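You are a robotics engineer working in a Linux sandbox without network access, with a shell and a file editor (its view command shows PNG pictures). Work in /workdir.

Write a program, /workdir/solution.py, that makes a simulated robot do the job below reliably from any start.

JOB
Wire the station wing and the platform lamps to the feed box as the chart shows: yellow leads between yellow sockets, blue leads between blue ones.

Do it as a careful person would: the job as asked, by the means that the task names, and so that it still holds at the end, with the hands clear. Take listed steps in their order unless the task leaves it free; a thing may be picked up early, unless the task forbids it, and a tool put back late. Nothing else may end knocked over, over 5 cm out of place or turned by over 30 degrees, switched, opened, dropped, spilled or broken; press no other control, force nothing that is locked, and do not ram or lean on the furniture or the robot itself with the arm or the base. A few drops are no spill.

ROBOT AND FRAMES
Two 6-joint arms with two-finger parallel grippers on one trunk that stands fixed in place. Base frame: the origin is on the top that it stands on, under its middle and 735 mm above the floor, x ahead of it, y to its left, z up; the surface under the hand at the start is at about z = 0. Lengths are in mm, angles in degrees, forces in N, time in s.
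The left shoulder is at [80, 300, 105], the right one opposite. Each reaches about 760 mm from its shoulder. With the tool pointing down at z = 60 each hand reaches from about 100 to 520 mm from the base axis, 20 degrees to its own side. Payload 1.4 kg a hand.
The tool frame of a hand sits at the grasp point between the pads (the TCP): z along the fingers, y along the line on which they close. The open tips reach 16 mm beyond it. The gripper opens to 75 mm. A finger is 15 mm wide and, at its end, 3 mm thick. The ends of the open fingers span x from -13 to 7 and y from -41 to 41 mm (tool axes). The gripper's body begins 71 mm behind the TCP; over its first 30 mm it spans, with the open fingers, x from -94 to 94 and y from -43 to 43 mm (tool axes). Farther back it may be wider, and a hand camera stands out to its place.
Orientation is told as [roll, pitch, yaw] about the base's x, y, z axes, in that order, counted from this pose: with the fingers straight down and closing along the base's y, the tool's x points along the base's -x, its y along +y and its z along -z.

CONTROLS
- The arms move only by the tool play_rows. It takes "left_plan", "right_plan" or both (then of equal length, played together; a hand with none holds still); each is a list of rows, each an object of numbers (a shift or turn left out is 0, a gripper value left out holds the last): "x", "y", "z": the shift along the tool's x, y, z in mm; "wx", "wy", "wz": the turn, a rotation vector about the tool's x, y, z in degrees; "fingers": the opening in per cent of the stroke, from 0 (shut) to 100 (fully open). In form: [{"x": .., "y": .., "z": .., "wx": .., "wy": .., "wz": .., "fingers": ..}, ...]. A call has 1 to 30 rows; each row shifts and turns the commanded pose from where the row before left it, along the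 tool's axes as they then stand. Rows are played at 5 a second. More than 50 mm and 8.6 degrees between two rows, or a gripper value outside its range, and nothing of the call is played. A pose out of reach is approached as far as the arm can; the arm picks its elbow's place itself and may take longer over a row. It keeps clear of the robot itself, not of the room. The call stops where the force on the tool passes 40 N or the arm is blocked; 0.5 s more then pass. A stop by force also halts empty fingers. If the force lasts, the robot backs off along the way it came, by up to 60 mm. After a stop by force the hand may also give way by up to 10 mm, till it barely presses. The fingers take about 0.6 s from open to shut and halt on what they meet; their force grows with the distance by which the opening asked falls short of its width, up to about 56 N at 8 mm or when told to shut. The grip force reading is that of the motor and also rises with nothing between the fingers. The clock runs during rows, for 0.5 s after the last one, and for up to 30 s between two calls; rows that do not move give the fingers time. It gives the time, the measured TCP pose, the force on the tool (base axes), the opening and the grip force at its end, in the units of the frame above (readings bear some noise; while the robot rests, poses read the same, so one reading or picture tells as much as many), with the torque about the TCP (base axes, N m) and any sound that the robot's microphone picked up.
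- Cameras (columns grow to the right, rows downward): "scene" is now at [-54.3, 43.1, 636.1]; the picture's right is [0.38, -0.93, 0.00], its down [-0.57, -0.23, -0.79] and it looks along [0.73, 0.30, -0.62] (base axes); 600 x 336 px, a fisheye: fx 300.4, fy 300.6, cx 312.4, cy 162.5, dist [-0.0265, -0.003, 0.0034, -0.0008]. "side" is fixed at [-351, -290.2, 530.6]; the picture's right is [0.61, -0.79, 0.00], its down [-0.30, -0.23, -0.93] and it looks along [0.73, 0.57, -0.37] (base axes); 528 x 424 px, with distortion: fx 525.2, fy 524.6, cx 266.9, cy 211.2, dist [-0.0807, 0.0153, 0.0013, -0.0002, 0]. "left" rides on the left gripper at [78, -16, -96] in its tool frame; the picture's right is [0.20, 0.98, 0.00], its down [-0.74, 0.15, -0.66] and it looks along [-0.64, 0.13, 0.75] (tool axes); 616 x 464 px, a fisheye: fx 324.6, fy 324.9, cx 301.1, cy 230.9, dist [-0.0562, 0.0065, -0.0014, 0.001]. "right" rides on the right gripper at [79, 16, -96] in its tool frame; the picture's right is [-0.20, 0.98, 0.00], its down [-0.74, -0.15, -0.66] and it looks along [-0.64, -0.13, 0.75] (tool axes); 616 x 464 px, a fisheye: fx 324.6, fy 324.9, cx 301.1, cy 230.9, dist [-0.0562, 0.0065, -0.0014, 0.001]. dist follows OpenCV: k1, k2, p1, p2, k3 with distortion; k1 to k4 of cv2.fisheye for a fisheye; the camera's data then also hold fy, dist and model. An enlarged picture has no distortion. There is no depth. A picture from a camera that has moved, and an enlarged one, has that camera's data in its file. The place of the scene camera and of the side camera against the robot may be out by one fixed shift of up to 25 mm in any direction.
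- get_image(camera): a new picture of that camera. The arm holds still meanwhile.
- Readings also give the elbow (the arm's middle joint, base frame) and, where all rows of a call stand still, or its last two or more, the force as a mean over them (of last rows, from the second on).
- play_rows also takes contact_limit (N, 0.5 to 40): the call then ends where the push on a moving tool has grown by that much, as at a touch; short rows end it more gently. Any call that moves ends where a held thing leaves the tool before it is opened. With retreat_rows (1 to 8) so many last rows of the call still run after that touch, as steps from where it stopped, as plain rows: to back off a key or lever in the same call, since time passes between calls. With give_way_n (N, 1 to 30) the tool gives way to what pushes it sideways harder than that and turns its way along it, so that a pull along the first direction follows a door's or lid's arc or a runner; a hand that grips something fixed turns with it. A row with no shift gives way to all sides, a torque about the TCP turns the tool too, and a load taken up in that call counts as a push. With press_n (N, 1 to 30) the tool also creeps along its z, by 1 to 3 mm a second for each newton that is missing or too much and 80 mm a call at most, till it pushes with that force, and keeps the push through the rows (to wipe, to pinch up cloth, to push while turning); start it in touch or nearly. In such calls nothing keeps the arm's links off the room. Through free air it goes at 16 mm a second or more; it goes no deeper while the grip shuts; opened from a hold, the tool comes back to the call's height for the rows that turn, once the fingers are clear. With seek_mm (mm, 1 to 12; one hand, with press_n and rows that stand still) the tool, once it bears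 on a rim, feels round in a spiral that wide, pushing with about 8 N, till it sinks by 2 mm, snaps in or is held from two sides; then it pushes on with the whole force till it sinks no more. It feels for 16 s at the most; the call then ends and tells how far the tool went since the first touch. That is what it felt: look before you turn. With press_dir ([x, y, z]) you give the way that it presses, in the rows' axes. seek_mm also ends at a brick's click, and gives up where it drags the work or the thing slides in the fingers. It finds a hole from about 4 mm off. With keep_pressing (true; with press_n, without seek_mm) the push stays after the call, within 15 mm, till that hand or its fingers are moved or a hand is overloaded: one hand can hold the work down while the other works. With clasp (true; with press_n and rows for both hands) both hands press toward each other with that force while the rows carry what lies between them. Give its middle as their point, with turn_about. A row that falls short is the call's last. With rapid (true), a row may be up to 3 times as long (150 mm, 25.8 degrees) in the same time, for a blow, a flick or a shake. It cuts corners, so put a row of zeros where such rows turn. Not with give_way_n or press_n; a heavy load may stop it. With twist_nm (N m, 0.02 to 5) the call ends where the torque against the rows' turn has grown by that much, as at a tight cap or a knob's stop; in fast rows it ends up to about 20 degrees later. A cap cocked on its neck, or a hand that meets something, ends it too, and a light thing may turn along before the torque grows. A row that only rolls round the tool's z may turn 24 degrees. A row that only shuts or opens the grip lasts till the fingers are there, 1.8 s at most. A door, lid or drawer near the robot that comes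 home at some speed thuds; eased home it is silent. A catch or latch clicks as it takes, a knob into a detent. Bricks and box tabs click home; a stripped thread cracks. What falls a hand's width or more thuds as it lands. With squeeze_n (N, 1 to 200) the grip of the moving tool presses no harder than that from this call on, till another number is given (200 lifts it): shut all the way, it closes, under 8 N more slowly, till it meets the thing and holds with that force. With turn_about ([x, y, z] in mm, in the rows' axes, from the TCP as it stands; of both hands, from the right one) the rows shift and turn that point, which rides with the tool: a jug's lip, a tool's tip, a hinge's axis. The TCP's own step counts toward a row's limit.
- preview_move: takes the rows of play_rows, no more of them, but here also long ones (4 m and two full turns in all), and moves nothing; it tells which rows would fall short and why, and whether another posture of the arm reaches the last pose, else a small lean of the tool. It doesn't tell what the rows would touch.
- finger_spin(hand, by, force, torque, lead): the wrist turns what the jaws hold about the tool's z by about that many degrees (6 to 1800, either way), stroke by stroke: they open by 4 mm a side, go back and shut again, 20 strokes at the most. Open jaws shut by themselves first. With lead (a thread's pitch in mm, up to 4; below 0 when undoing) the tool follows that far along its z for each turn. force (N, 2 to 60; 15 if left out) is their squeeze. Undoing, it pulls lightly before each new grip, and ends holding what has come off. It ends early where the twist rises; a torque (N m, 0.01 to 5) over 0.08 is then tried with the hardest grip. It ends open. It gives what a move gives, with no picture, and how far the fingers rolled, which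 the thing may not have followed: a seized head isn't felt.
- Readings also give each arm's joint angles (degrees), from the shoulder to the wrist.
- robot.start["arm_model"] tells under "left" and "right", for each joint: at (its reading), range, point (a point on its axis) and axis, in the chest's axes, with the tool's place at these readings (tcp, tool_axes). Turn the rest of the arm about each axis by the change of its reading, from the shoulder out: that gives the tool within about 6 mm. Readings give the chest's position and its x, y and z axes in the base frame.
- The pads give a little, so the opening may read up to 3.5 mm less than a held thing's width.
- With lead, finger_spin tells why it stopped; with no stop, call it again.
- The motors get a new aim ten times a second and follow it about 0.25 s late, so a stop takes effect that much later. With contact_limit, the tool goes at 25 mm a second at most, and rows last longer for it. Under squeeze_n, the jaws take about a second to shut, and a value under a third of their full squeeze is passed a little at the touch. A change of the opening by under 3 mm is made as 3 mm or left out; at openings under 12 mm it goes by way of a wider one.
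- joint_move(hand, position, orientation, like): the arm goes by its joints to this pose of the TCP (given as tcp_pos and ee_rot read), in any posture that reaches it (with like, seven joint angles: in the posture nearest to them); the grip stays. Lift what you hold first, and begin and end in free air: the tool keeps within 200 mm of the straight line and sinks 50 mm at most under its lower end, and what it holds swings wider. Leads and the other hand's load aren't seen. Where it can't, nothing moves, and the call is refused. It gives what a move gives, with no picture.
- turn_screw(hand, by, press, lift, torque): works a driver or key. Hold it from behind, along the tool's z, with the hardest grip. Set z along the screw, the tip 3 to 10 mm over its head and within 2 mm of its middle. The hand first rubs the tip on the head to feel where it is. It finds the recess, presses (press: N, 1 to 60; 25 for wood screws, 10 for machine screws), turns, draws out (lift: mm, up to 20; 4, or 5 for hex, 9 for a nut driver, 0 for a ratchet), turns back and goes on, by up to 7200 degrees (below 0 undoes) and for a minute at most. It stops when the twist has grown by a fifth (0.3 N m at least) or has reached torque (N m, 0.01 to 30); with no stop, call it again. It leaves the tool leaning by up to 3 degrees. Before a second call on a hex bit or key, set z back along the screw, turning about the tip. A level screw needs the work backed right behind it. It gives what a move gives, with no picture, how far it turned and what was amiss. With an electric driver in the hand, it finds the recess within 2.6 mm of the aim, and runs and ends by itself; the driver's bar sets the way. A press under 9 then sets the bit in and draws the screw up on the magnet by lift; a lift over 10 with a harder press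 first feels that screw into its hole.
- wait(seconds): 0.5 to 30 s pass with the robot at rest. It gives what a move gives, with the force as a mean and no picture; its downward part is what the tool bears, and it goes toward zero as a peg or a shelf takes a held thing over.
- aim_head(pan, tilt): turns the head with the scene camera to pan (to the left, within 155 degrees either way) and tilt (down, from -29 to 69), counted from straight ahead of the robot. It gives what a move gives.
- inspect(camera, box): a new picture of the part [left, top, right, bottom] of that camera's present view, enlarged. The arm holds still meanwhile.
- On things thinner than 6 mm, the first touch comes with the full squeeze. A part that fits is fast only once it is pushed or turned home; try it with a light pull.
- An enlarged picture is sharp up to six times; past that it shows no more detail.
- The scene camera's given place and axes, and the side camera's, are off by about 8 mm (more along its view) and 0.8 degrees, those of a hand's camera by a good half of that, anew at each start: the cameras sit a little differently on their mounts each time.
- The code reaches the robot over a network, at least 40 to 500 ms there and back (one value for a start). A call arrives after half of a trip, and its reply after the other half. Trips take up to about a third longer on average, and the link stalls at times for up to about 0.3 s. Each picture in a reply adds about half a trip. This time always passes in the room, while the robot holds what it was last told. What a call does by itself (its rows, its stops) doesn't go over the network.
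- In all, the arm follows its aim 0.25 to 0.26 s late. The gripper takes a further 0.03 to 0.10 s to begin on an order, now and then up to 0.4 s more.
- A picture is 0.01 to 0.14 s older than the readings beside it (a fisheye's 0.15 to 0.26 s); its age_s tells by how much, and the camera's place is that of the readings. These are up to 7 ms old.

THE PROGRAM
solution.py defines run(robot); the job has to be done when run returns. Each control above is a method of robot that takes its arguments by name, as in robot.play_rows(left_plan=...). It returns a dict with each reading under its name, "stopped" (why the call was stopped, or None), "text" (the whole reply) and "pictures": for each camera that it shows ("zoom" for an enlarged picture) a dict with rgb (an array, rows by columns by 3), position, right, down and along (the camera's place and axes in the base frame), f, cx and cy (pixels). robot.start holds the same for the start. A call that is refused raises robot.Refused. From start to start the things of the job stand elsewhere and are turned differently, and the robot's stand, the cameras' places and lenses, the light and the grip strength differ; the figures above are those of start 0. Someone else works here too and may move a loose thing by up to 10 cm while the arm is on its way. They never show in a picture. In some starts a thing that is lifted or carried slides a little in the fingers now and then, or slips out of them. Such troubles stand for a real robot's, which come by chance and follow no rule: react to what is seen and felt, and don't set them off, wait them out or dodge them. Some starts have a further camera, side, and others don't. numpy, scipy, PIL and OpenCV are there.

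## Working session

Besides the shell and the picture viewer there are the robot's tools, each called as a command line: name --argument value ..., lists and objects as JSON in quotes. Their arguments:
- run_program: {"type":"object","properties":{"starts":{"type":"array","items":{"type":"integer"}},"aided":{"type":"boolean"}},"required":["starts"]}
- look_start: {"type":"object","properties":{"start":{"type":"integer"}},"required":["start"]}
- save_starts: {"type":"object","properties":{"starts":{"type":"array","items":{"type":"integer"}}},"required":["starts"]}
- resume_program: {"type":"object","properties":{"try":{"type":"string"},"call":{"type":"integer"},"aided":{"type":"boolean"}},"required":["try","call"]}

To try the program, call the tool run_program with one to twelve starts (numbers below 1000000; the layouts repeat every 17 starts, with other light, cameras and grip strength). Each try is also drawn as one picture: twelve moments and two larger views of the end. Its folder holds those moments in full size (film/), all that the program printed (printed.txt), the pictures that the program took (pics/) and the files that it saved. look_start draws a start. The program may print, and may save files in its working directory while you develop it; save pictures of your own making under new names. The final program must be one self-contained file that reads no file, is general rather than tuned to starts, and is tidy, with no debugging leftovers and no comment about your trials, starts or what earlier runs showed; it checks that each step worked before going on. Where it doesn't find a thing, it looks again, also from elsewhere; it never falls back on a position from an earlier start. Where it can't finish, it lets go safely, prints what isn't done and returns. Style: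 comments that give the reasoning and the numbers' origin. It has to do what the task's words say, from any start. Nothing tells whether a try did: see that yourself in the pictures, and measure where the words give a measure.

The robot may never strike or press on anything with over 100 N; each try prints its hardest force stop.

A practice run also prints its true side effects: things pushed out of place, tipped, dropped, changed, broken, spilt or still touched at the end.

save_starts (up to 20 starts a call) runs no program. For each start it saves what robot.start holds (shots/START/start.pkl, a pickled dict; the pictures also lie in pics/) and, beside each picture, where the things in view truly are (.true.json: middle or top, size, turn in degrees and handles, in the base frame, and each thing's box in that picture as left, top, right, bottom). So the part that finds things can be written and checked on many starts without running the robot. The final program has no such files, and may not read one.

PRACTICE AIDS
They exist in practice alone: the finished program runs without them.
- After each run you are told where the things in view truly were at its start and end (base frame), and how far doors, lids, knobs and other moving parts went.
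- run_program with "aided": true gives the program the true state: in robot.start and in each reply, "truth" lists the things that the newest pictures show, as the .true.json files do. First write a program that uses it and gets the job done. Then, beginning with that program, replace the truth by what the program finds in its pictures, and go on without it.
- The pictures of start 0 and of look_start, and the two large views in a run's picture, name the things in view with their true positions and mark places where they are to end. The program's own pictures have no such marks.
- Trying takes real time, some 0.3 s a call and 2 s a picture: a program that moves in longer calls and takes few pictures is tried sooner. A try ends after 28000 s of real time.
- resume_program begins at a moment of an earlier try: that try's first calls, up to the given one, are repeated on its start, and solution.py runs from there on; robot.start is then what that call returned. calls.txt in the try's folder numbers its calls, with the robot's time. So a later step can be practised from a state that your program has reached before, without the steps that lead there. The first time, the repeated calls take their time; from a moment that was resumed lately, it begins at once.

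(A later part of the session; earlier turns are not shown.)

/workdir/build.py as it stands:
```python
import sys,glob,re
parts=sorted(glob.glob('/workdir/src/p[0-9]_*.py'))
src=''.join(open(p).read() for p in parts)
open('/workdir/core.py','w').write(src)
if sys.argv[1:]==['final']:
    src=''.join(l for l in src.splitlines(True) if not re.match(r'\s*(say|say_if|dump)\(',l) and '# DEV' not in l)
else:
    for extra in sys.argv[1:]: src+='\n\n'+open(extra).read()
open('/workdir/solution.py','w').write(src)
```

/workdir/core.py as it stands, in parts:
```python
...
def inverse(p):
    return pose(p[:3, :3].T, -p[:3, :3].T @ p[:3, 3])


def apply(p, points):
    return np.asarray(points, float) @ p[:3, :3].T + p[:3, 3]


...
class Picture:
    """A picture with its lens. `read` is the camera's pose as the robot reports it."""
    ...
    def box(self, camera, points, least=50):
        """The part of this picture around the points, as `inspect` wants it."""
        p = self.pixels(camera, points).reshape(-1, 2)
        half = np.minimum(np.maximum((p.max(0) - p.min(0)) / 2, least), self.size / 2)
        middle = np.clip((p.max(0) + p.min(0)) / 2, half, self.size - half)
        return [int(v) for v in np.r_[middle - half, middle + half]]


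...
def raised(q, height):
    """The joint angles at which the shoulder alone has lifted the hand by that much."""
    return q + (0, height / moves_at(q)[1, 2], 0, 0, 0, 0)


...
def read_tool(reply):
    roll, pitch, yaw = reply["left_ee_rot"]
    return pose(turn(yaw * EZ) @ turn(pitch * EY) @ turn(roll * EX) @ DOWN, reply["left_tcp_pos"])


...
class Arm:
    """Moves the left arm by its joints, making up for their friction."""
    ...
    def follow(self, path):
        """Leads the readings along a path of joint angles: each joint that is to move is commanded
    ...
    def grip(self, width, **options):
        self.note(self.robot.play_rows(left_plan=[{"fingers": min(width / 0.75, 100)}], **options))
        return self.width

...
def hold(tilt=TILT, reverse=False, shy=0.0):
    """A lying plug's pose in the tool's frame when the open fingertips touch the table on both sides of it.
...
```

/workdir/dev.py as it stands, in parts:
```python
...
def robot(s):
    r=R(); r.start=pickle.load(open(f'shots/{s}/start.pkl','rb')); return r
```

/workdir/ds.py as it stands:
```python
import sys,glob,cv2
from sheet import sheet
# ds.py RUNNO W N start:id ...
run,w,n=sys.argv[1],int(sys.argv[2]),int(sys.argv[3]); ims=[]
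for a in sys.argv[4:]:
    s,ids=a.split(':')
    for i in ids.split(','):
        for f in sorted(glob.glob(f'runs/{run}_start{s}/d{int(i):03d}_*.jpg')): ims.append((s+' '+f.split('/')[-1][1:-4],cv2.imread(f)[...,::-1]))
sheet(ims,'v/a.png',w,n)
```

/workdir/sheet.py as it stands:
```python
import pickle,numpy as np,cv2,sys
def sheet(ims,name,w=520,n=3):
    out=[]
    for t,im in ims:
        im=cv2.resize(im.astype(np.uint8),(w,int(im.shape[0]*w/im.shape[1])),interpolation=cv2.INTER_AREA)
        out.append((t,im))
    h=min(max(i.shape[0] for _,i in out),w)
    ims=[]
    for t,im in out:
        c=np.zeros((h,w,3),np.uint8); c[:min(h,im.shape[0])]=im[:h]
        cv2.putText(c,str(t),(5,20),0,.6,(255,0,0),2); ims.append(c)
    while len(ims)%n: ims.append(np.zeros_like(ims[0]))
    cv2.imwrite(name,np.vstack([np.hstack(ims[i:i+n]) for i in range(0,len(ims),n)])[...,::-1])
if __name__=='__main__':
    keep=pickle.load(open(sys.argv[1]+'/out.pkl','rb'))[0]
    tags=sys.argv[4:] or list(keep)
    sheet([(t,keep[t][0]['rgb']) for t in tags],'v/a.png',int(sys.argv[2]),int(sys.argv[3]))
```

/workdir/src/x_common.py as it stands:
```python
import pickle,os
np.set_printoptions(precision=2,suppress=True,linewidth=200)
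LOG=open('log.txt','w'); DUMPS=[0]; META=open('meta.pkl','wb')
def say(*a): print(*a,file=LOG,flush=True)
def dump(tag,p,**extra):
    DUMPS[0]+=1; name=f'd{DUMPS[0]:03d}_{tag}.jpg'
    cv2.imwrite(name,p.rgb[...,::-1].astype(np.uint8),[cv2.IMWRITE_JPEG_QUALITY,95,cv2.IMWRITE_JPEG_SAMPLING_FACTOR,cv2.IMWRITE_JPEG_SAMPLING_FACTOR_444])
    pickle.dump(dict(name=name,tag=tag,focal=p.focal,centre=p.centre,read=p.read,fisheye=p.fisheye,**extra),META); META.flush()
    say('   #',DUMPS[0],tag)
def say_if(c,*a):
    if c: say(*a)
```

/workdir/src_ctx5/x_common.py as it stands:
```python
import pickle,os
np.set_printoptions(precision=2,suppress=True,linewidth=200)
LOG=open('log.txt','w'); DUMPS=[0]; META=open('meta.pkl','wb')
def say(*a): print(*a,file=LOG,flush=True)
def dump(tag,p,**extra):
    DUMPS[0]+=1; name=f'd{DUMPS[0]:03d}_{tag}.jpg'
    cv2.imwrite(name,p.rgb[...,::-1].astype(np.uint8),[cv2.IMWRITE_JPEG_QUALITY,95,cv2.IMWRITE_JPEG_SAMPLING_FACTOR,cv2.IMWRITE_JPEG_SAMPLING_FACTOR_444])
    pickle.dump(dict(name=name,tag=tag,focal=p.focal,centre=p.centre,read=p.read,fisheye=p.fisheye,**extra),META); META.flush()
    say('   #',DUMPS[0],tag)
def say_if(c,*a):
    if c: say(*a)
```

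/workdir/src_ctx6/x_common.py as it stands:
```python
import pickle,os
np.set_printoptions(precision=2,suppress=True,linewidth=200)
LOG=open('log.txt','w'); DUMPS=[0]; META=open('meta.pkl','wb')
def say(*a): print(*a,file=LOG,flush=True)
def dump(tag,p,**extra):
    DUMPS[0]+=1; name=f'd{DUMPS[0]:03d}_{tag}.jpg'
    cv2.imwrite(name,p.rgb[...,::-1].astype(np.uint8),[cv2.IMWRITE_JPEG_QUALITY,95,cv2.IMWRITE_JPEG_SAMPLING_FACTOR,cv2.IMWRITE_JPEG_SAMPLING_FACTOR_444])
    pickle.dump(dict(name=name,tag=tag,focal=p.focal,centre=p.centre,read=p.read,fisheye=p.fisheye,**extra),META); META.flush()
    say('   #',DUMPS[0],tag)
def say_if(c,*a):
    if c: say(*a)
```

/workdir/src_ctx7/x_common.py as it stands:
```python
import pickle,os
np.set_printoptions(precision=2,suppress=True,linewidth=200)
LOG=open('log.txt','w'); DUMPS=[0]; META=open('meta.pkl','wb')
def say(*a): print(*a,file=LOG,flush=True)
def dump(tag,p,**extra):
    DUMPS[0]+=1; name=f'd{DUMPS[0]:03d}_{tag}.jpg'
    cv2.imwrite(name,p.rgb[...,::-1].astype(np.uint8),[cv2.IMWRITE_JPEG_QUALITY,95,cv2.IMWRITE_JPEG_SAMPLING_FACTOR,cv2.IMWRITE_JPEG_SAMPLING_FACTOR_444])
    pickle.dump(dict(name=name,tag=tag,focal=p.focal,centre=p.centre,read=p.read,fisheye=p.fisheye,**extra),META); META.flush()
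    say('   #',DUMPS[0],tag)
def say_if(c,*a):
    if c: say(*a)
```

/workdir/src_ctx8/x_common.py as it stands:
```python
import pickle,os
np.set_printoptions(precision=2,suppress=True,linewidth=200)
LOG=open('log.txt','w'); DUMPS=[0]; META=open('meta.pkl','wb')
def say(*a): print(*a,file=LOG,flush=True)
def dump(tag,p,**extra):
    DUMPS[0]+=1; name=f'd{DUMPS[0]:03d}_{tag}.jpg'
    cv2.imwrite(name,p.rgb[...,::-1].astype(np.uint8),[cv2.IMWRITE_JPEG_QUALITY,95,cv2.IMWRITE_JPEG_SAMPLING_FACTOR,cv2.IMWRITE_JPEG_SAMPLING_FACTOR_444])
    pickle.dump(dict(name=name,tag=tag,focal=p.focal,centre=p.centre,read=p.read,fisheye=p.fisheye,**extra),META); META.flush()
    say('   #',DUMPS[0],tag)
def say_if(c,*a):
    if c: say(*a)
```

```bash
cd /workdir && cat piv3.py; python3 piv3.py runs/024_start* | cut -c1-210 | head -90
```

```text
import sys,re
def nums(s): return [float(x) for x in re.findall(r'-?\d+\.?\d*(?:e-?\d+)?',s)]
for d in sys.argv[1:]:
    L=[l.strip() for l in open(d+'/log.txt') if not l.strip().startswith(('look',))]
    for i,l in enumerate(L):
        if l.startswith('PLUG'): plug=l
        if l.startswith('REGRIP'):
            j=i+1
            while j<len(L) and not L[j].startswith(('SOCKET','TROUBLE')): j+=1
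            if j==len(L): continue
            h0=[x for x in L[:i] if x.startswith('held')][-1]; id0=[x for x in L[:i] if x.startswith('#')][-1].split()[1]
            h1=[x for x in L[i:j] if x.startswith('held')]; id1=[x.split()[1] for x in L[i:j] if x.startswith('#')]
            dn=[x for x in L[i:j] if x.startswith('down')]; pv=[x for x in L[i:j] if x.startswith('pivoted')]
            p=nums(plug.split('[')[1]); t=nums(l)
            f=lambda v:' '.join(f'{x:5.1f}' for x in v)
            print(d[14:].ljust(4),'BAD' if L[j].startswith('TROUBLE') else '   ',f'tilt{p[4]:4.0f} turn{(t[3]-p[3]+180)%360-180:5.0f} way{((t[0]-p[0])**2+(t[1]-p[1])**2)**.5:4.0f}','|',f(nums(h0)[:6]),nums(h0)[7],'| dn',f(nums(dn[0])[:1]) if dn else '','pv',f(nums(pv[0])[5:7]) if pv else '','|',f(nums(h1[0])[:8]) if h1 else '',id0,*id1)
103  BAD tilt  15 turn  -10 way  45 |  -3.0 -19.0  -0.0  -0.3   0.4   2.6 11.3 | dn  -1.6 pv   0.0  12.3 |   6.0   2.0  -0.0  -4.7   0.4   0.7   0.9  11.3 18 19
103      tilt   5 turn   20 way 103 |   0.0 -28.0   0.0   1.1   0.2   4.3 11.3 | dn  -1.5 pv  -0.5  12.2 |  -1.0   1.0   1.0   3.0   0.4   1.0   0.9  11.3 31 32
103      tilt -15 turn   30 way 126 |   1.0 -48.0   0.0   1.8  -0.0   3.0 11.2 | dn  -0.7 pv   0.0  12.2 |  27.0   0.0   0.0   0.5  -0.0  -0.0   0.9  10.1 46 47
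103      tilt -25 turn    0 way  47 |   2.0 -59.0   2.0   1.7   0.1  -1.2 11.2 | dn   1.2 pv   0.3  12.3 |   0.0   0.0   0.0  -1.8   0.1   0.8   0.9  11.3 73 74
103  BAD tilt   5 turn  -80 way  79 |   1.0 -28.0   0.0   3.2   0.1   0.3 11.2 | dn   3.2 pv  -0.2  12.0 |  86
103  BAD tilt   5 turn    0 way  58 |  37.0 -27.0  10.0   1.7   0.0  -1.8 9.9 | dn   5.8 pv   0.1  10.8 |  92
103      tilt   5 turn   50 way  18 |   0.0 -28.0   0.0   3.3  -0.2   1.0 11.2 | dn   2.2 pv  -0.8  12.0 |   3.0   1.0  -2.0   4.3  -0.6  -3.6   0.9  10.4 111 112
103  BAD tilt  15 turn   20 way  23 |   1.0  -8.0   0.0  -4.2  -0.3   3.3 11.8 | dn  -0.9 pv   0.1  12.2 |  29.0  -3.0   0.0  -4.6  -0.5   1.9   0.8  10.1 119 120
103  BAD tilt -25 turn    0 way  58 |  -2.0 -58.0  -1.0   3.4  -0.2   0.8 11.2 | dn   1.5 pv   0.9  12.2 |   1.0 -11.0   0.0   3.4  -0.1   0.4   0.8  11.3 172 173
103      tilt  34 turn    0 way  43 |  -2.0  -8.0   0.0   1.7  -0.2  -0.6 11.3 | dn   2.5 pv   0.5  12.2 |  -0.0   1.0  -0.0   3.4  -0.2   0.0   0.8  11.3 178 179
104      tilt   5 turn    0 way 179 |   1.0 -28.0   0.0   1.5  -0.2   2.9 11.3 | dn  -0.9 pv   0.1  12.2 |  -2.0   1.0   1.0   1.1  -0.1   0.1   0.9  11.3 19 20
104      tilt  15 turn   20 way  41 |  -4.0 -20.0  -0.0  -1.2   0.1   1.1 11.3 | dn  -1.1 pv  -0.0  12.2 |   1.0   3.0   0.0  -2.0   0.2   0.6   0.9  11.3 63 64
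104      tilt   5 turn    0 way 105 |   1.0 -27.0   0.0   2.2   0.2   3.3 11.3 | dn  -1.1 pv  -0.4  12.2 |   0.0   2.0  -0.0   1.8   0.1  -0.1   0.9  11.3 78 79
104      tilt  15 turn   50 way  54 |  -0.0 -17.0  -0.0   4.1   0.2   0.5 11.2 | dn   0.5 pv   0.1  12.1 |   0.0   1.0  -0.0   5.3   0.2  -0.6   0.9  11.3 92 93
104      tilt  15 turn    0 way  32 |   2.0 -18.0   1.0   1.7   0.3   0.2 11.2 | dn   0.5 pv   0.6  12.1 |  -1.0   1.0   0.0   2.7   0.3  -1.0   0.9  11.3 108 109
106  BAD tilt -25 turn   20 way  75 |   4.0 -57.0   3.0   4.7  -1.4   2.0 11.2 | dn   2.1 pv   0.3  12.3 |  -3.0 -11.0  -0.0   4.7  -1.4   0.5   0.9  11.5 10 11
106      tilt -25 turn    0 way  78 |  -2.0 -58.0  -1.0   2.5  -0.8   1.0 11.2 | dn   1.4 pv   0.2  12.3 |   0.0   3.0  -0.0   1.5  -0.8  -0.3   0.9  11.8 17 18
106      tilt  15 turn    0 way  42 |   1.0 -16.0  -0.0   3.0  -0.4   2.1 11.5 | dn   0.5 pv   0.6  12.0 |  -1.0   1.0  -0.0   2.5  -0.4   0.0   0.9  11.5 40 41
106      tilt  15 turn  -30 way  47 |  -0.0 -17.0  -0.0   4.8  -0.5   3.0 11.5 | dn   0.2 pv  -0.1  12.3 |  -0.0   1.0  -1.0   5.2  -0.6   0.3   0.9  11.5 67 68
106      tilt  -5 turn    0 way  70 |   1.0 -37.0   0.0  -0.0  -0.5   3.7 11.5 | dn  -1.0 pv   0.5  12.3 |  -1.0   2.0   0.0  -0.4  -0.5  -0.2   0.9  11.8 82 83
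106      tilt  15 turn    0 way  48 |  -2.0 -17.0  -0.0   1.3  -0.6   1.0 11.5 | dn   0.5 pv   1.9  12.0 |   0.0  -1.0  -0.0   0.7  -0.6  -3.9   0.9  10.1 104 105
108      tilt -15 turn    0 way 136 |  -2.0 -48.0  -1.0   0.9  -1.7   1.4 11.8 | dn   0.7 pv  -0.6  12.6 |   1.0   3.0  -0.0   0.6  -1.6   0.1   0.9  11.8 5 6
108      tilt  15 turn    0 way 115 |   2.0 -18.0   0.0  -0.5  -0.9   0.6 11.8 | dn   0.8 pv   1.7  12.2 |  -1.0  -0.0  -0.0  -0.5  -0.9   0.4   0.9  11.8 20 21
108  BAD tilt   5 turn   50 way 111 |  -0.0 -28.0  -0.0   5.1  -0.7   4.5 11.8 | dn   0.8 pv   1.7  12.2 |   5.0 -21.0  -5.0   9.5  -2.9  -5.1   0.6  11.5 51 52
108      tilt  15 turn   10 way  45 |   1.0 -17.0  -0.0   0.9  -0.6   1.6 11.8 | dn   0.2 pv   1.0  12.2 |   1.0   2.0  -0.0  -0.2  -0.6  -0.3   0.9  11.8 58 59
108      tilt  15 turn  -30 way  57 |  -1.0 -16.0  -0.0   0.2  -0.6   1.2 11.8 | dn   1.2 pv   1.0  12.2 |   1.0   0.0  -0.0  -0.4  -0.6   0.3   0.9  11.8 72 73
108      tilt  15 turn   20 way  36 |   1.0 -18.0  -0.0   3.2  -0.6   2.6 11.8 | dn   0.2 pv   0.3  12.2 |  -1.0   1.0  -0.0   3.2  -0.6  -0.5   0.9  11.8 85 86
109      tilt   5 turn   80 way 155 |  -0.0 -27.0  -0.0   3.3  -1.3   3.5 11.7 | dn   0.7 pv   0.3  12.2 |  -1.0  -1.0  -0.0   4.2  -1.3  -0.4   0.9  11.7 5 6
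109      tilt  15 turn   10 way  26 |   3.0 -19.0   0.0   1.0  -1.1   1.2 11.7 | dn   0.5 pv   0.4  12.2 |  -1.0   3.0   0.0   0.8  -1.1  -0.1   0.9  11.7 17 18
109      tilt  15 turn   50 way  57 |  -0.0 -16.0   0.0   0.8  -0.7   0.1 11.7 | dn   1.6 pv   0.6  12.2 |   0.0   1.0   0.0   1.9  -0.6  -1.2   0.9  11.7 53 54
109      tilt  15 turn  -50 way  39 |   0.0 -19.0  -0.0   2.5  -0.6  -0.4 11.7 | dn   2.1 pv   0.6  12.0 |   0.0   1.0   3.0   4.7  -0.2  -3.4   0.9  11.4 65 66
111      tilt   5 turn    0 way  81 |  -2.0 -29.0   0.0   0.3  -0.5   1.9 11.5 | dn   0.0 pv  -0.0  12.5 |   0.0   3.0   0.0   0.6  -0.6   0.2   0.9  11.5 16 17
111      tilt  25 turn    0 way  37 |  -3.0 -10.0   0.0   1.3  -0.3   0.6 11.5 | dn  -0.7 pv  -0.1  12.5 |   0.0   4.0   1.0   0.6  -0.3   0.3   0.9  11.5 39 40
111      tilt  15 turn   40 way  51 |  -0.0 -18.0   0.0   3.0  -0.2  -0.6 11.2 | dn   1.5 pv   1.3  12.2 |   0.0   0.0   1.0   5.1  -0.1  -0.9   0.9  11.5 51 52
111  BAD tilt -25 turn   40 way  87 |   0.0 -58.0   0.0   2.9  -0.1   0.1 11.2 | dn   0.7 pv  -1.4  12.5 |  26.0  -9.0   3.0   0.6  -0.1   3.7   0.8  10.2 64 65
111  BAD tilt  15 turn   20 way  13 |   2.0 -18.0  -1.0   2.5  -0.1  -1.4 11.2 | dn   2.3 pv  -0.4  12.2 |  -4.0  -8.0   1.0   1.6   0.0  -1.0   0.9  11.5 71 72
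111  BAD tilt  15 turn   20 way  33 |   1.0 -18.0   0.0   2.0  -0.1  -0.0 11.2 | dn   1.2 pv   1.3  12.2 |  -2.0  -9.0   1.0   2.2   0.0  -0.6   0.9  11.5 77 78
111  BAD tilt  15 turn   40 way  62 |   0.0 -17.0   0.0   2.5  -0.0  -0.3 11.2 | dn   1.3 pv   1.0  12.2 |   3.0   1.0   1.0   5.6   0.1  -0.5   0.9  11.2 85 86
111      tilt  15 turn    0 way  38 |   2.0 -17.0   1.0  -0.2  -0.0   0.9 11.5 | dn  -0.3 pv  -0.1  12.5 |   1.0   1.0   1.0  -1.7   0.0   0.4   0.9  11.5 92 93
111  BAD tilt -25 turn   40 way  45 |   4.0 -58.0   3.0   5.0  -0.0   1.2 10.9 | dn   2.1 pv  -1.2  12.2 |  -1.0  -7.0   1.0   3.8   0.2   1.5   0.8  11.5 105 106
111  BAD tilt  15 turn   10 way  23 |   2.0 -18.0   1.0   0.0   0.1   1.6 11.5 | dn  -0.9 pv   2.0  12.2 |  -0.0  -8.0   0.0   0.3   0.1   1.7   0.9  12.5 112 113
111  BAD tilt  15 turn    0 way  47 |   2.0 -18.0   0.0   1.6   0.1   0.3 11.5 | dn   0.8 pv   1.7  12.2 |  -0.0 -10.0   1.0   0.1   0.1   2.1   0.9  11.5 119 120
111  BAD tilt -25 turn   40 way  74 |  28.0 -56.0  16.0   3.8   0.1   0.8 9.9 | dn   2.1 pv   3.8  10.9 |  29.0 -14.0   4.0   2.8   0.1   1.3   0.8  10.2 126 127
111      tilt  15 turn   10 way  26 |  -1.0 -19.0   0.0   0.7   0.0   2.6 11.5 | dn  -1.2 pv   1.5  12.2 |  32.0  -1.0   1.0   0.3   0.0   2.6   0.9  10.2 147 148
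111  BAD tilt  15 turn   40 way  48 |  -1.0 -15.0   0.0   0.3   0.0  -0.5 11.2 | dn   2.1 pv  -2.4  11.5 |  29.0  -8.0   3.0  -3.0   0.0   1.8   0.8  10.2 186 187
111  BAD tilt -25 turn   30 way  36 |   2.0 -58.0   0.0   5.1   0.1   0.4 10.6 | dn   6.2 pv  13.2   0.0 |  193
113      tilt  15 turn   20 way  44 |   2.0 -18.0  -0.0   2.5  -0.5   0.5 11.2 | dn   0.5 pv   1.0  12.1 |  -2.0  -2.0   0.0   2.8  -0.4   0.9   0.9  11.5 24 25
113      tilt   5 turn   20 way  95 |   2.0 -28.0   0.0   1.7  -0.5   3.8 11.5 | dn  -1.4 pv  -0.7  11.5 |  -2.0   0.0   0.0   2.9  -0.4  -0.0   0.9  11.5 37 38
113      tilt   5 turn  -70 way  70 |  -1.0 -27.0  -0.0   0.4  -0.5   3.3 11.5 | dn  -0.5 pv   0.1  12.4 |   1.0   0.0  -1.0   2.5  -0.6  -0.9   0.9  11.5 68 69
114      tilt  15 turn   10 way  72 |   2.0 -17.0   0.0   2.5   0.9   1.5 11.3 | dn   0.3 pv   0.3  11.9 |  -1.0  -1.0   0.0   2.3   1.0   2.3   0.9  11.5 18 19
114      tilt  15 turn   10 way  62 |   1.0 -14.0  -0.0   3.5  -0.2   2.1 11.4 | dn   0.7 pv  -0.8  12.4 |  -0.0   1.0   0.0   3.5  -0.1   0.0   0.8  11.5 61 62
114      tilt  15 turn    0 way  40 |   1.0 -17.0  -0.0   2.0  -0.2   0.9 11.4 | dn   0.3 pv   0.8  12.1 |  15.0   1.0  -0.0   0.7  -0.3   1.0   0.8  11.2 74 75
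114  BAD tilt  15 turn  -20 way  82 |  -8.0 -12.0   0.0   1.4  -0.0  -1.5 10.9 | dn  13.4 pv   9.9  11.6 |  91
114  BAD tilt  15 turn    0 way  37 |  45.0 -16.0   7.0   2.0   0.1  -3.2 9.7 | dn  14.7 pv   9.4  10.8 |  97
114  BAD tilt  15 turn    0 way  37 |  -4.0 -18.0  -1.0   1.3  -0.3  -2.6 10.6 | dn  15.8 pv   8.0  11.8 |  152
115      tilt -15 turn   10 way  93 |  -1.0 -48.0  -1.0   0.6  -0.4   1.8 11.1 | dn   2.3 pv  -0.7  10.8 |   0.0  -0.0  -0.0  -0.5  -0.6   1.1   0.9  11.7 5 6
115      tilt   5 turn    0 way 167 |   1.0 -29.0   0.0   1.7  -0.6   3.6 11.4 | dn  -1.0 pv   0.9  12.3 |   0.0  -3.0   0.0   2.9  -0.6   1.1   0.9  11.4 18 19
115      tilt  -5 turn    0 way 124 |  -2.0 -38.0  -1.0   2.3  -0.4   0.6 11.1 | dn   2.2 pv  -0.6  12.3 |   0.0   2.0  -1.0  -0.1  -0.4  -0.7   0.8  11.4 42 43
115      tilt  15 turn   10 way  41 |   2.0 -18.0   1.0   2.7   0.0  -1.2 11.1 | dn   2.3 pv   0.7  12.0 |  -0.0   1.0  -0.0   0.9  -0.1  -1.6   0.9  11.4 61 62
115      tilt  15 turn  -50 way  70 |  -0.0 -17.0   0.0   0.3   0.1  -2.2 11.1 | dn   3.1 pv  -0.6  12.0 |  26.0  -0.0  -0.0   1.4   0.1  -2.1   0.8  10.2 76 77
115      tilt -15 turn   50 way  33 |   1.0 -48.0  -1.0   3.6  -0.3  -0.3 11.1 | dn   1.9 pv   1.5  12.0 |  30.0  -1.0   1.0   3.0  -0.2  -2.1   0.8   9.9 95 96
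115      tilt   5 turn    0 way  58 |  -2.0 -29.0  -1.0   0.5  -0.3  -0.2 11.1 | dn   1.8 pv  -0.1  12.3 |   1.0   2.0  -0.0  -1.0  -0.3   0.4   0.9  11.7 114 115
115      tilt   5 turn    0 way  60 |  -2.0 -27.0  -1.0  -0.6  -0.4   0.2 11.1 | dn   0.9 pv   1.4  12.3 |   0.0   1.0  -0.0  -1.7  -0.3  -0.3   0.9  11.7 134 135
117      tilt  15 turn    0 way  89 |  -2.0 -19.0   0.0   1.6  -0.8   1.8 11.8 | dn   0.8 pv  -1.0  12.1 |   2.0  -5.0   1.0   1.5  -0.8   2.8   0.9  11.8 21 22
117      tilt   5 turn    0 way 130 |   0.0 -29.0   0.0   1.3  -0.2   1.0 11.8 | dn   2.5 pv  -4.0  12.5 |  -0.0   1.0   0.0   0.3  -0.1   0.9   0.9  11.8 35 36
117      tilt -15 turn   30 way 113 |  25.0 -47.0  12.0   3.4  -0.3   1.5 10.3 | dn   3.2 pv  -1.1  10.9 |  28.0  -2.0   1.0   4.0  -0.3  -1.8   0.8  10.2 58 59
117      tilt -15 turn   60 way  71 |   1.0 -47.0   1.0   2.8  -0.2   2.6 11.8 | dn   1.4 pv  -0.1  12.1 |  -1.0   1.0   2.0   3.1  -0.2  -1.3   0.9  11.9 108 109
117      tilt  -5 turn    0 way  85 |  -2.0 -39.0  -0.0  -1.4  -0.3   2.0 11.8 | dn   0.0 pv   1.4  12.4 |  -5.0   2.0   1.0  -2.7  -0.3  -1.8   0.9  11.8 121 122
117  BAD tilt -15 turn  -80 way  91 |  -0.0 -46.0   0.0   2.3  -0.2   2.9 11.8 | dn   2.1 pv   3.4  12.1 |   1.0  -5.0   5.0   6.2   0.5  -1.3   0.9  12.1 136 137
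117      tilt -15 turn    0 way  44 |   0.0 -48.0   1.0   1.3  -0.3   2.3 11.8 | dn   1.3 pv  -0.5  12.2 |  -1.0   1.0   0.0   1.9  -0.3   0.1   0.9  11.8 144 145
117      tilt -15 turn  -10 way  38 |  -1.0 -48.0  -0.0   3.5  -0.2   0.8 11.8 | dn   3.7 pv   1.6  12.0 |  48.0   0.0  11.0   5.5   1.2  -2.8   0.6  11.0 171 172
117      tilt -15 turn  -50 way  58 |  -0.0 -46.0   0.0  -0.6  -0.1   2.6 11.8 | dn   0.3 pv   1.9  12.4 |   1.0  -6.0   0.0   0.5  -0.1   0.5   0.8  11.8 178 179
120      tilt  15 turn    0 way  62 |   3.0 -14.0   0.0  -1.6  -0.8   1.8 11.4 | dn  -0.3 pv   0.0  12.4 |   4.0  -1.0   0.0  -1.4  -0.8  -0.8   0.9  11.4 17 18
120  BAD tilt   5 turn   40 way  61 |   1.0 -28.0   0.0  -7.1  -0.8  -0.2 11.2 | dn   0.1 pv   3.4  12.4 |  -0.0   3.0   0.0  -7.4  -0.8  -0.5   0.6  11.6 37 38
120      tilt  15 turn    0 way 103 |   1.0 -19.0  -0.0  -3.0  -0.7   1.3 11.6 | dn   2.5 pv   0.5  12.4 |  -2.0   2.0   1.0  -4.2  -0.7  -0.3   0.7  11.6 46 47
120  BAD tilt -15 turn   40 way 103 |  -1.0 -52.0  -1.0  -4.1  -0.7  -3.5 11.2 | dn  -0.8 pv   1.1  10.8 |  30.0   0.0  -0.0  -8.7   0.5   9.6   0.7  10.2 70 71
120      tilt  15 turn   30 way  29 |  -1.0 -22.0  -0.0  -3.8  -0.6   0.4 11.4 | dn   0.5 pv   1.8  12.4 |  -7.0   1.0   1.0  -4.5  -0.5  -0.4   0.9  11.6 101 102
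120      tilt  15 turn  -80 way  80 |  -1.0 -22.0  -0.0  -3.6  -0.4   0.7 11.2 | dn   4.8 pv  -0.6  12.2 |   4.0   0.0  -1.0  -2.2  -0.5  -1.5   0.9  11.4 163 164
120  BAD tilt  15 turn  -20 way  47 |  -0.0 -18.0  -0.0  -5.6  -0.5   0.2 11.6 | dn  -0.0 pv   0.3  12.4 |   4.0  -2.0   0.0  -6.1  -0.6   0.2   0.9  11.6 208 209
123  BAD tilt -25 turn   20 way  75 |   5.0 -57.0   3.0   3.2   0.2   3.2 11.2 | dn   0.8 pv  -2.1  12.4 |  29.0 -11.0   2.0   3.4  -0.3  -2.2   0.6  10.2 10 11
123      tilt -15 turn    0 way  74 |  -6.0 -48.0  -3.0   1.9   0.2   1.8 11.2 | dn   1.6 pv  -1.5  12.4 |   0.0   3.0  -1.0   0.1   0.1   0.3   0.8  11.5 16 17
123  BAD tilt  15 turn   30 way  39 |   2.0 -16.0   0.0   1.4   0.1   1.2 11.5 | dn   0.9 pv  -0.4  12.4 |  -0.0  -8.0  -0.0   1.3   0.1   0.2   0.9  11.5 25 26
123      tilt  15 turn    0 way  87 |   2.0 -16.0  -0.0   2.4   0.2   0.5 11.5 | dn   2.0 pv  -2.2  12.4 |  -0.0   0.0   0.0   0.0   0.2  -1.0   0.9  11.5 31 32
123  BAD tilt  15 turn   50 way  50 |  32.0 -15.0   4.0  -0.4  -0.0   2.2 10.2 | dn   0.0 pv   0.7  10.8 |   5.0 -10.0  -0.0  -0.7  -0.0   1.4   0.9  11.5 43 44
123      tilt  15 turn    0 way  59 | -11.0 -17.0  -2.0  -1.6  -0.1   0.3 11.2 | dn   1.1 pv  -0.2  10.8 |  31.0   3.0  -1.0  -2.6  -0.1   1.4   0.8  10.2 78 79
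123      tilt  15 turn   20 way  32 |   1.0 -16.0  -0.0   2.8  -0.2   0.7 11.5 | dn   1.8 pv  -0.7  12.1 |   1.0   1.0   1.0   4.6  -0.0  -2.3   0.9  11.5 97 98
123      tilt -25 turn   30 way  43 |   1.0 -57.0   0.0   0.7  -0.6   0.4 11.2 | dn  -0.6 pv  -0.4  12.4 |  -0.0   1.0   0.0  -0.5  -0.5   0.4   0.9  11.5 116 117
123  BAD tilt  15 turn  -20 way  67 |  -3.0 -14.0  -1.0   6.1  -0.5   2.2 11.2 | dn   0.6 pv  -0.6  12.1 |  -1.0   4.0  -0.0   7.3  -0.5  -0.6   0.9  11.2 135 136
123      tilt  15 turn    0 way  42 |  -4.0 -18.0  -1.0   3.8  -0.5   2.2 11.5 | dn   0.4 pv  -0.3  12.4 |  -1.0   4.0  -0.0   2.7  -0.5  -0.5   0.9  11.5 141 142
123      tilt  15 turn    0 way  46 |  -2.0 -17.0  -0.0   2.2  -0.5   1.9 11.5 | dn   0.1 pv  -0.4  12.4 |   2.0  -0.0  -1.0   1.8  -0.6   0.0   0.9  11.5 157 158
```

```bash
cd /workdir && python3 ds.py 024 400 4 106:11,12 111:72,73,78,79,113,114 123:26,27,44,45; grep -n -A12 "REGRIP" runs/024_start111/log.txt | grep -E "REGRIP|down|pivoted|  grip" | sed -n 13,40p | cut -c1-140
```

```text
308:  REGRIP at [-110.   40.    6.] -64
309-  down 0.7470904189529639 [-3.0, 1.3, 6.5]
310-  pivoted [-0.37 -1.02  0.45 -0.68  1.66] -1.4 12.5 [-3.2, -0.9, 1.6]
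311-  grip 10.6 492.0
340:  REGRIP at [-130.   40.    6.] -67
341-  down 2.308633330636252 [-1.9, 1.4, 5.7]
342-  pivoted [-0.21 -1.09  0.89 -1.01  2.73] -0.4 12.2 [-2.5, -0.8, 2.1]
343-  grip 11.5 558.5
369:  REGRIP at [-110.   20.    6.] -71
370-  down 1.1593754279087554 [-0.1, 0.4, 6.6]
371-  pivoted [-0.57 -0.91  0.67 -0.43  3.66] 1.3 12.2 [-2.1, 0.4, 2.6]
372-  grip 11.5 621.4
405:  REGRIP at [-170.   20.    6.] -69
406-  down 1.257900329483589 [-1.7, 1.5, 7.7]
407-  pivoted [-0.36 -0.91  0.92 -2.06  4.05] 1.0 12.2 [-2.7, -0.1, 2.6]
408-  grip 11.2 689.3
438:  REGRIP at [-170.  -20.    6.] -83
439-  down -0.26970097734383014 [-1.6, 0.4, 5.9]
440-  pivoted [-0.4  -0.58  0.53 -0.81  2.61] -0.1 12.5 [-2.8, -0.1, 2.8]
441-  grip 11.5 753.4
490:  REGRIP at [-130.   80.    6.] -55
491-  down 2.068527681761312 [-1.5, 0.0, 6.9]
492-  pivoted [-0.22 -1.04  0.54 -1.4   4.1 ] -1.2 12.2 [-3.8, -2.3, 1.9]
493-  grip 11.5 840.8
522:  REGRIP at [-130.   60.    6.] -58
523-  down -0.8917846966686485 [-2.9, -0.6, 6.6]
524-  pivoted [-0.24 -1.39  0.96 -1.16  5.03] 2.0 12.2 [-3.5, -1.2, 2.7]
525-  grip 11.5 906.5
```

View /workdir/v/a.png

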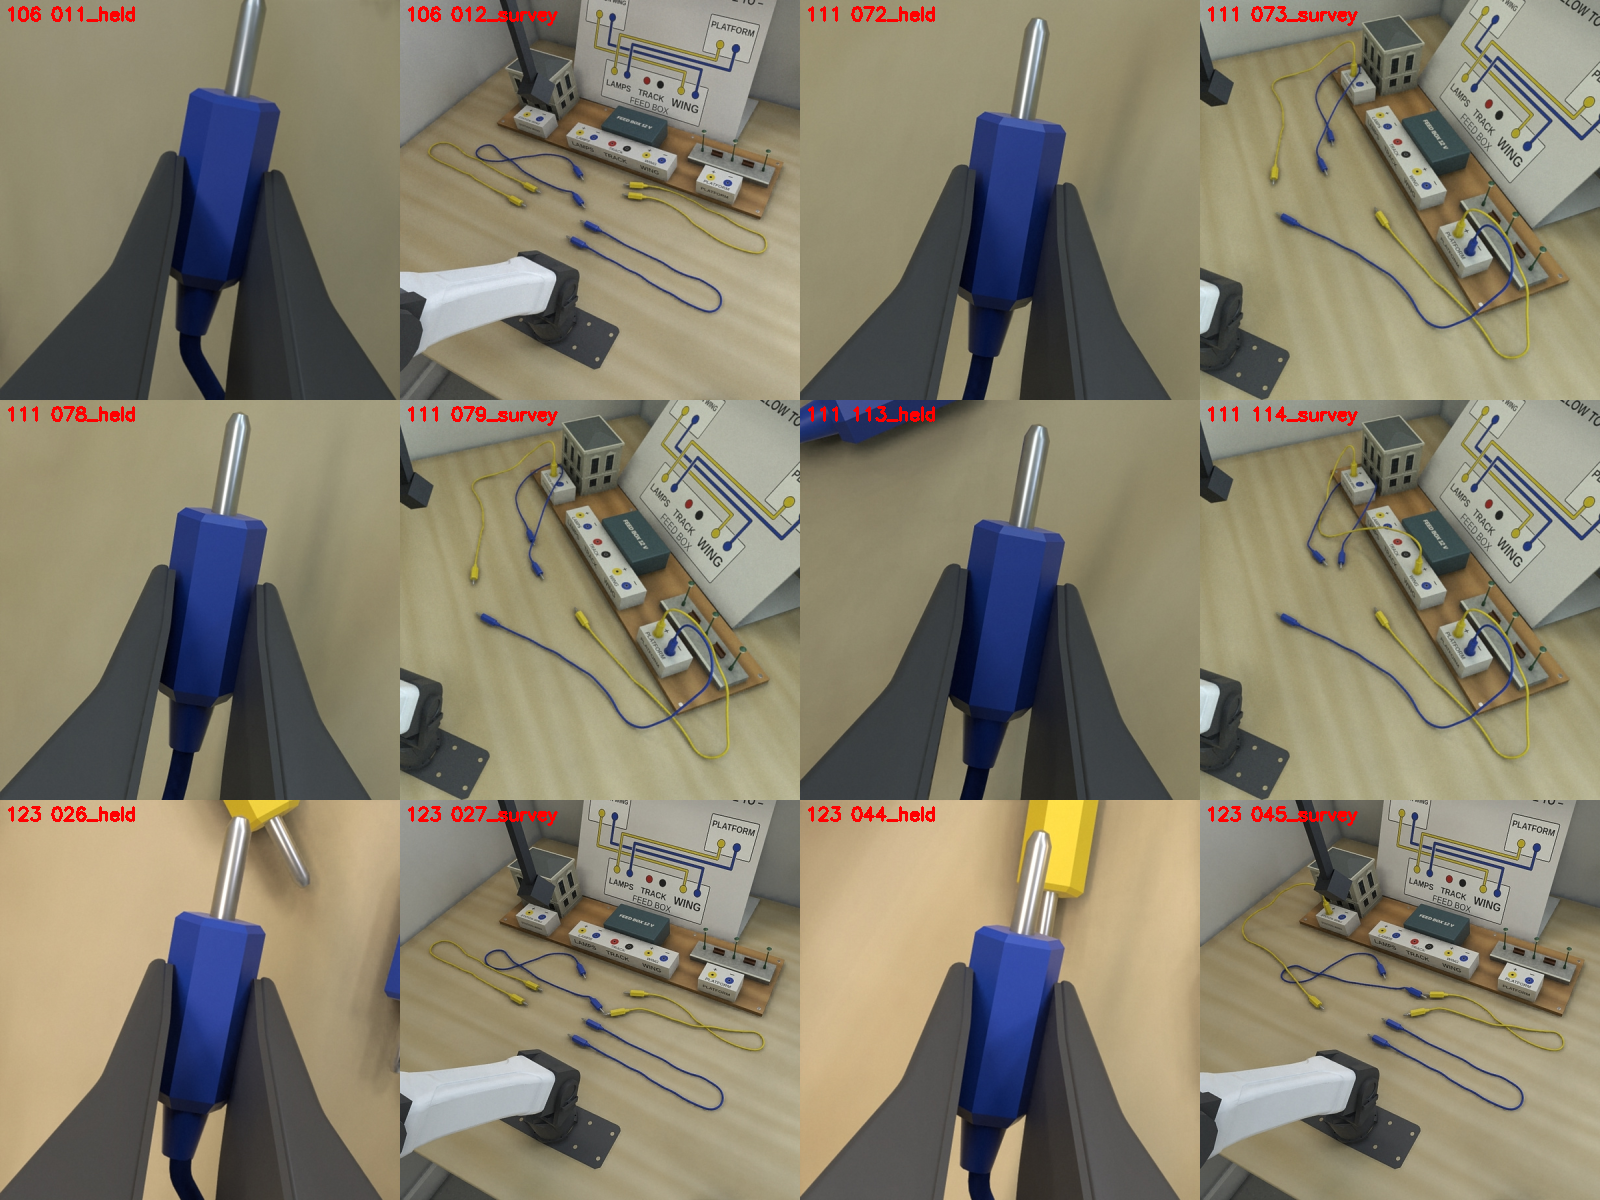

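```bash
cd /workdir && grep -n -B3 -A8 "REGRIP" runs/024_start106/log.txt | sed -n 1,14p | cut -c1-160; awk '$2>92 && $2<125' runs/024_start106/calls.txt | tr '\n' ';'; grep -n "^board\|^cal" -A1 runs/024_start106/log.txt | head -5; ls runs/024_start106/pics | head -40 | tr '\n' ' '
```

```text
58-  grip 11.2 92.0
59-  held [  4. -57.   3.] [ 4.7 -1.4  2. ] 0.79 11.2 new
60-   # 10 held
61:  REGRIP at [-130.   20.    6.] -108
62-  down 2.1319061173546228 [-4.8, -2.5, 15.0]
63-  pivoted [-0.3  -0.52  0.19  2.53  2.17] 0.3 12.3 [-2.4, -1.7, 2.3]
64-  grip 11.5 114.3
65-  held [ -3. -11.  -0.] [ 4.7 -1.4  0.5] 0.89 11.5 new
66-   # 11 held
67-TROUBLE the plug does not sit well in the fingers
68-   # 12 survey
69-  survey blue [0.98 0.56] [1.82 1.53 1.33 1.08] [-133.    19.     5.6] -120
--
92-  grip 11.5 160.3
66 93.8 s play_rows;67 95.6 s play_rows;68 95.8 s inspect;69 99.8 s play_rows;70 101.9 s play_rows;71 103.7 s play_rows;72 104.7 s play_rows;73 109.8 s play_rows;74 111.6 s play_rows;75 113.1 s play_rows;76 114.3 s play_rows;77 116.1 s play_rows;78 117.8 s play_rows;79 118.1 s inspect;80 119.7 s play_rows;81 121.7 s play_rows;82 123.4 s play_rows;83 124.6 s play_rows;1:board [421.09 379.38   0.  ] -0.45295937555873567
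2-  look 0 [-0.8 -0.4 -0.7 -8.6  1.6 11.1] 0.25 137
--
7:cal [ 0.   -0.16 -0.08 -1.36 -1.61 -2.55  0.    0.04  0.03  0.32  0.37  0.    0.22  0.03  0.03  0.1   0.15  0.05 -0.01 -0.08 -0.05  2.03  2.07 -3.1  -0.1   0.03 -0.01 -3.67 -1.69 -4.4 ]
8-   # 1 survey
000_left.json 000_left.png 000_right.json 000_right.png 000_scene.json 000_scene.png 000_side.json 000_side.png 007_scene.json 007_scene.png 008_zoom.json 008_zoom.png 009_zoom.json 009_zoom.png 010_zoom.json 010_zoom.png 013_left.json 013_left.png 015_left.json 015_left.png 018_left.json 018_left.png 020_left.json 020_left.png 023_scene.json 023_scene.png 024_zoom.json 024_zoom.png 025_zoom.json 025_zoom.png 026_zoom.json 026_zoom.png 027_zoom.json 027_zoom.png 028_zoom.json 028_zoom.png 029_zoom.json 029_zoom.png 030_zoom.json 030_zoom.png 
```

```bash
cd /workdir && cat > src/x13.py <<'EOF'
def run(robot):
    arm = Arm(robot)
    lens = Picture(robot.get_image(camera="left")["pictures"]["left"])
    mount = inverse(read_tool(robot.start)) @ lens.read
    scene = Picture(robot.get_image(camera="scene")["pictures"]["scene"])
    def look(tag):
        tool = read_tool(arm.reply)
        say(tag, arm.q.round(1), arm.width, arm.reply['left_contact_force'])
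        dump(tag, Picture(robot.inspect(camera="left", box=lens.box(mount, apply(hold(), [(20, 0, 0), (-70, 0, 0), (0, 25, 0), (0, -25, 0)])))["pictures"]["zoom"]))
        dump(tag, Picture(robot.inspect(camera="scene", box=scene.box(scene.read, [apply(tool, (-30, 0, -10))], 36))["pictures"]["zoom"]))
    look('pivoted')
    arm.grip(16, squeeze_n=200)
    look('open')
    arm.grip(0)
    look('shut')
    arm.command = arm.q + (0, 2, 0, 0, 0, 0)
    arm.follow([raised(arm.q, 12 * k / 3) for k in (1, 2, 3, 3)])
    look('up')
EOF
python3 build.py src/x_common.py src/x13.py
```

```text
(no output)
```

resume_program --try "024_start106" --call 74

```text
start 106: the program ran to its end; ended at 120 s after 13 calls; force stops 0; side effects: blue lead b is still touched; picture: runs/030_start106/film.png
truly, at the start (base frame, mm): yellow lead middle [261.0, 655.0, 2.0]; yellow plug middle [225.0, 504.0, 6.0], turned 174.0 degrees; yellow plug middle [265.0, 500.0, 6.0], turned 174.0 degrees; yellow lead middle [347.0, 164.0, 2.0]; yellow plug middle [333.0, 308.0, 6.0], turned -163.0 degrees; yellow plug middle [372.0, 319.0, 6.0], turned -163.0 degrees; blue lead middle [350.0, 573.0, 2.0]; blue plug middle [339.0, 439.0, 6.0], turned 149.0 degrees; blue plug middle [352.0, 418.0, 6.0], turned 142.0 degrees; blue lead middle [205.0, 195.0, 2.0]; blue plug middle [198.0, 349.0, 6.0], turned 175.0 degrees; blue plug middle [237.0, 346.0, 6.0], turned 175.0 degrees
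truly, at the end (base frame, mm): yellow lead middle [261.0, 655.0, 2.0]; yellow plug middle [225.0, 504.0, 6.0], turned 174.0 degrees; yellow plug middle [265.0, 500.0, 6.0], turned 174.0 degrees; yellow lead middle [346.0, 164.0, 2.0]; yellow plug middle [333.0, 308.0, 6.0], turned -163.0 degrees; yellow plug middle [358.0, 319.0, 6.0], turned -159.0 degrees; blue lead middle [317.0, 561.0, 4.0]; blue plug middle [339.0, 439.0, 6.0], turned 148.0 degrees; blue plug middle [285.0, 399.0, 20.0], turned 161.0 degrees; blue lead middle [205.0, 195.0, 2.0]; blue plug middle [198.0, 349.0, 6.0], turned 175.0 degrees; blue plug middle [237.0, 346.0, 6.0], turned 175.0 degrees; wiring chart middle [636.0, 390.0, 133.0], turned -91.0 degrees
```

```bash
cd /workdir && cat runs/030_start106/log.txt | grep -v '#' | cut -c1-200; python3 ds.py 030 400 4 106:1,3,5,7,2,4,6,8
```

```text
pivoted [-40.6  35.9  97.6  78.3  73.9  29. ] 12.3 [-1.4, -0.9, 2.7]
open [-40.7  36.1  97.6  78.5  73.6  29. ] 16.5 [-2.3, -1.3, 3.2]
shut [-40.7  36.1  97.5  78.6  73.6  28.9] 11.5 [-2.0, -0.1, 1.8]
    ~ 119.3 5 [-41.  33.  98.  79.  74.  29.] [ 0.  -1.4 -0.1  0.1 -0.  -0. ] 
up [-40.7  32.9  97.6  78.5  73.7  28.9] 11.5 [0.2, 1.0, -1.6]
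```

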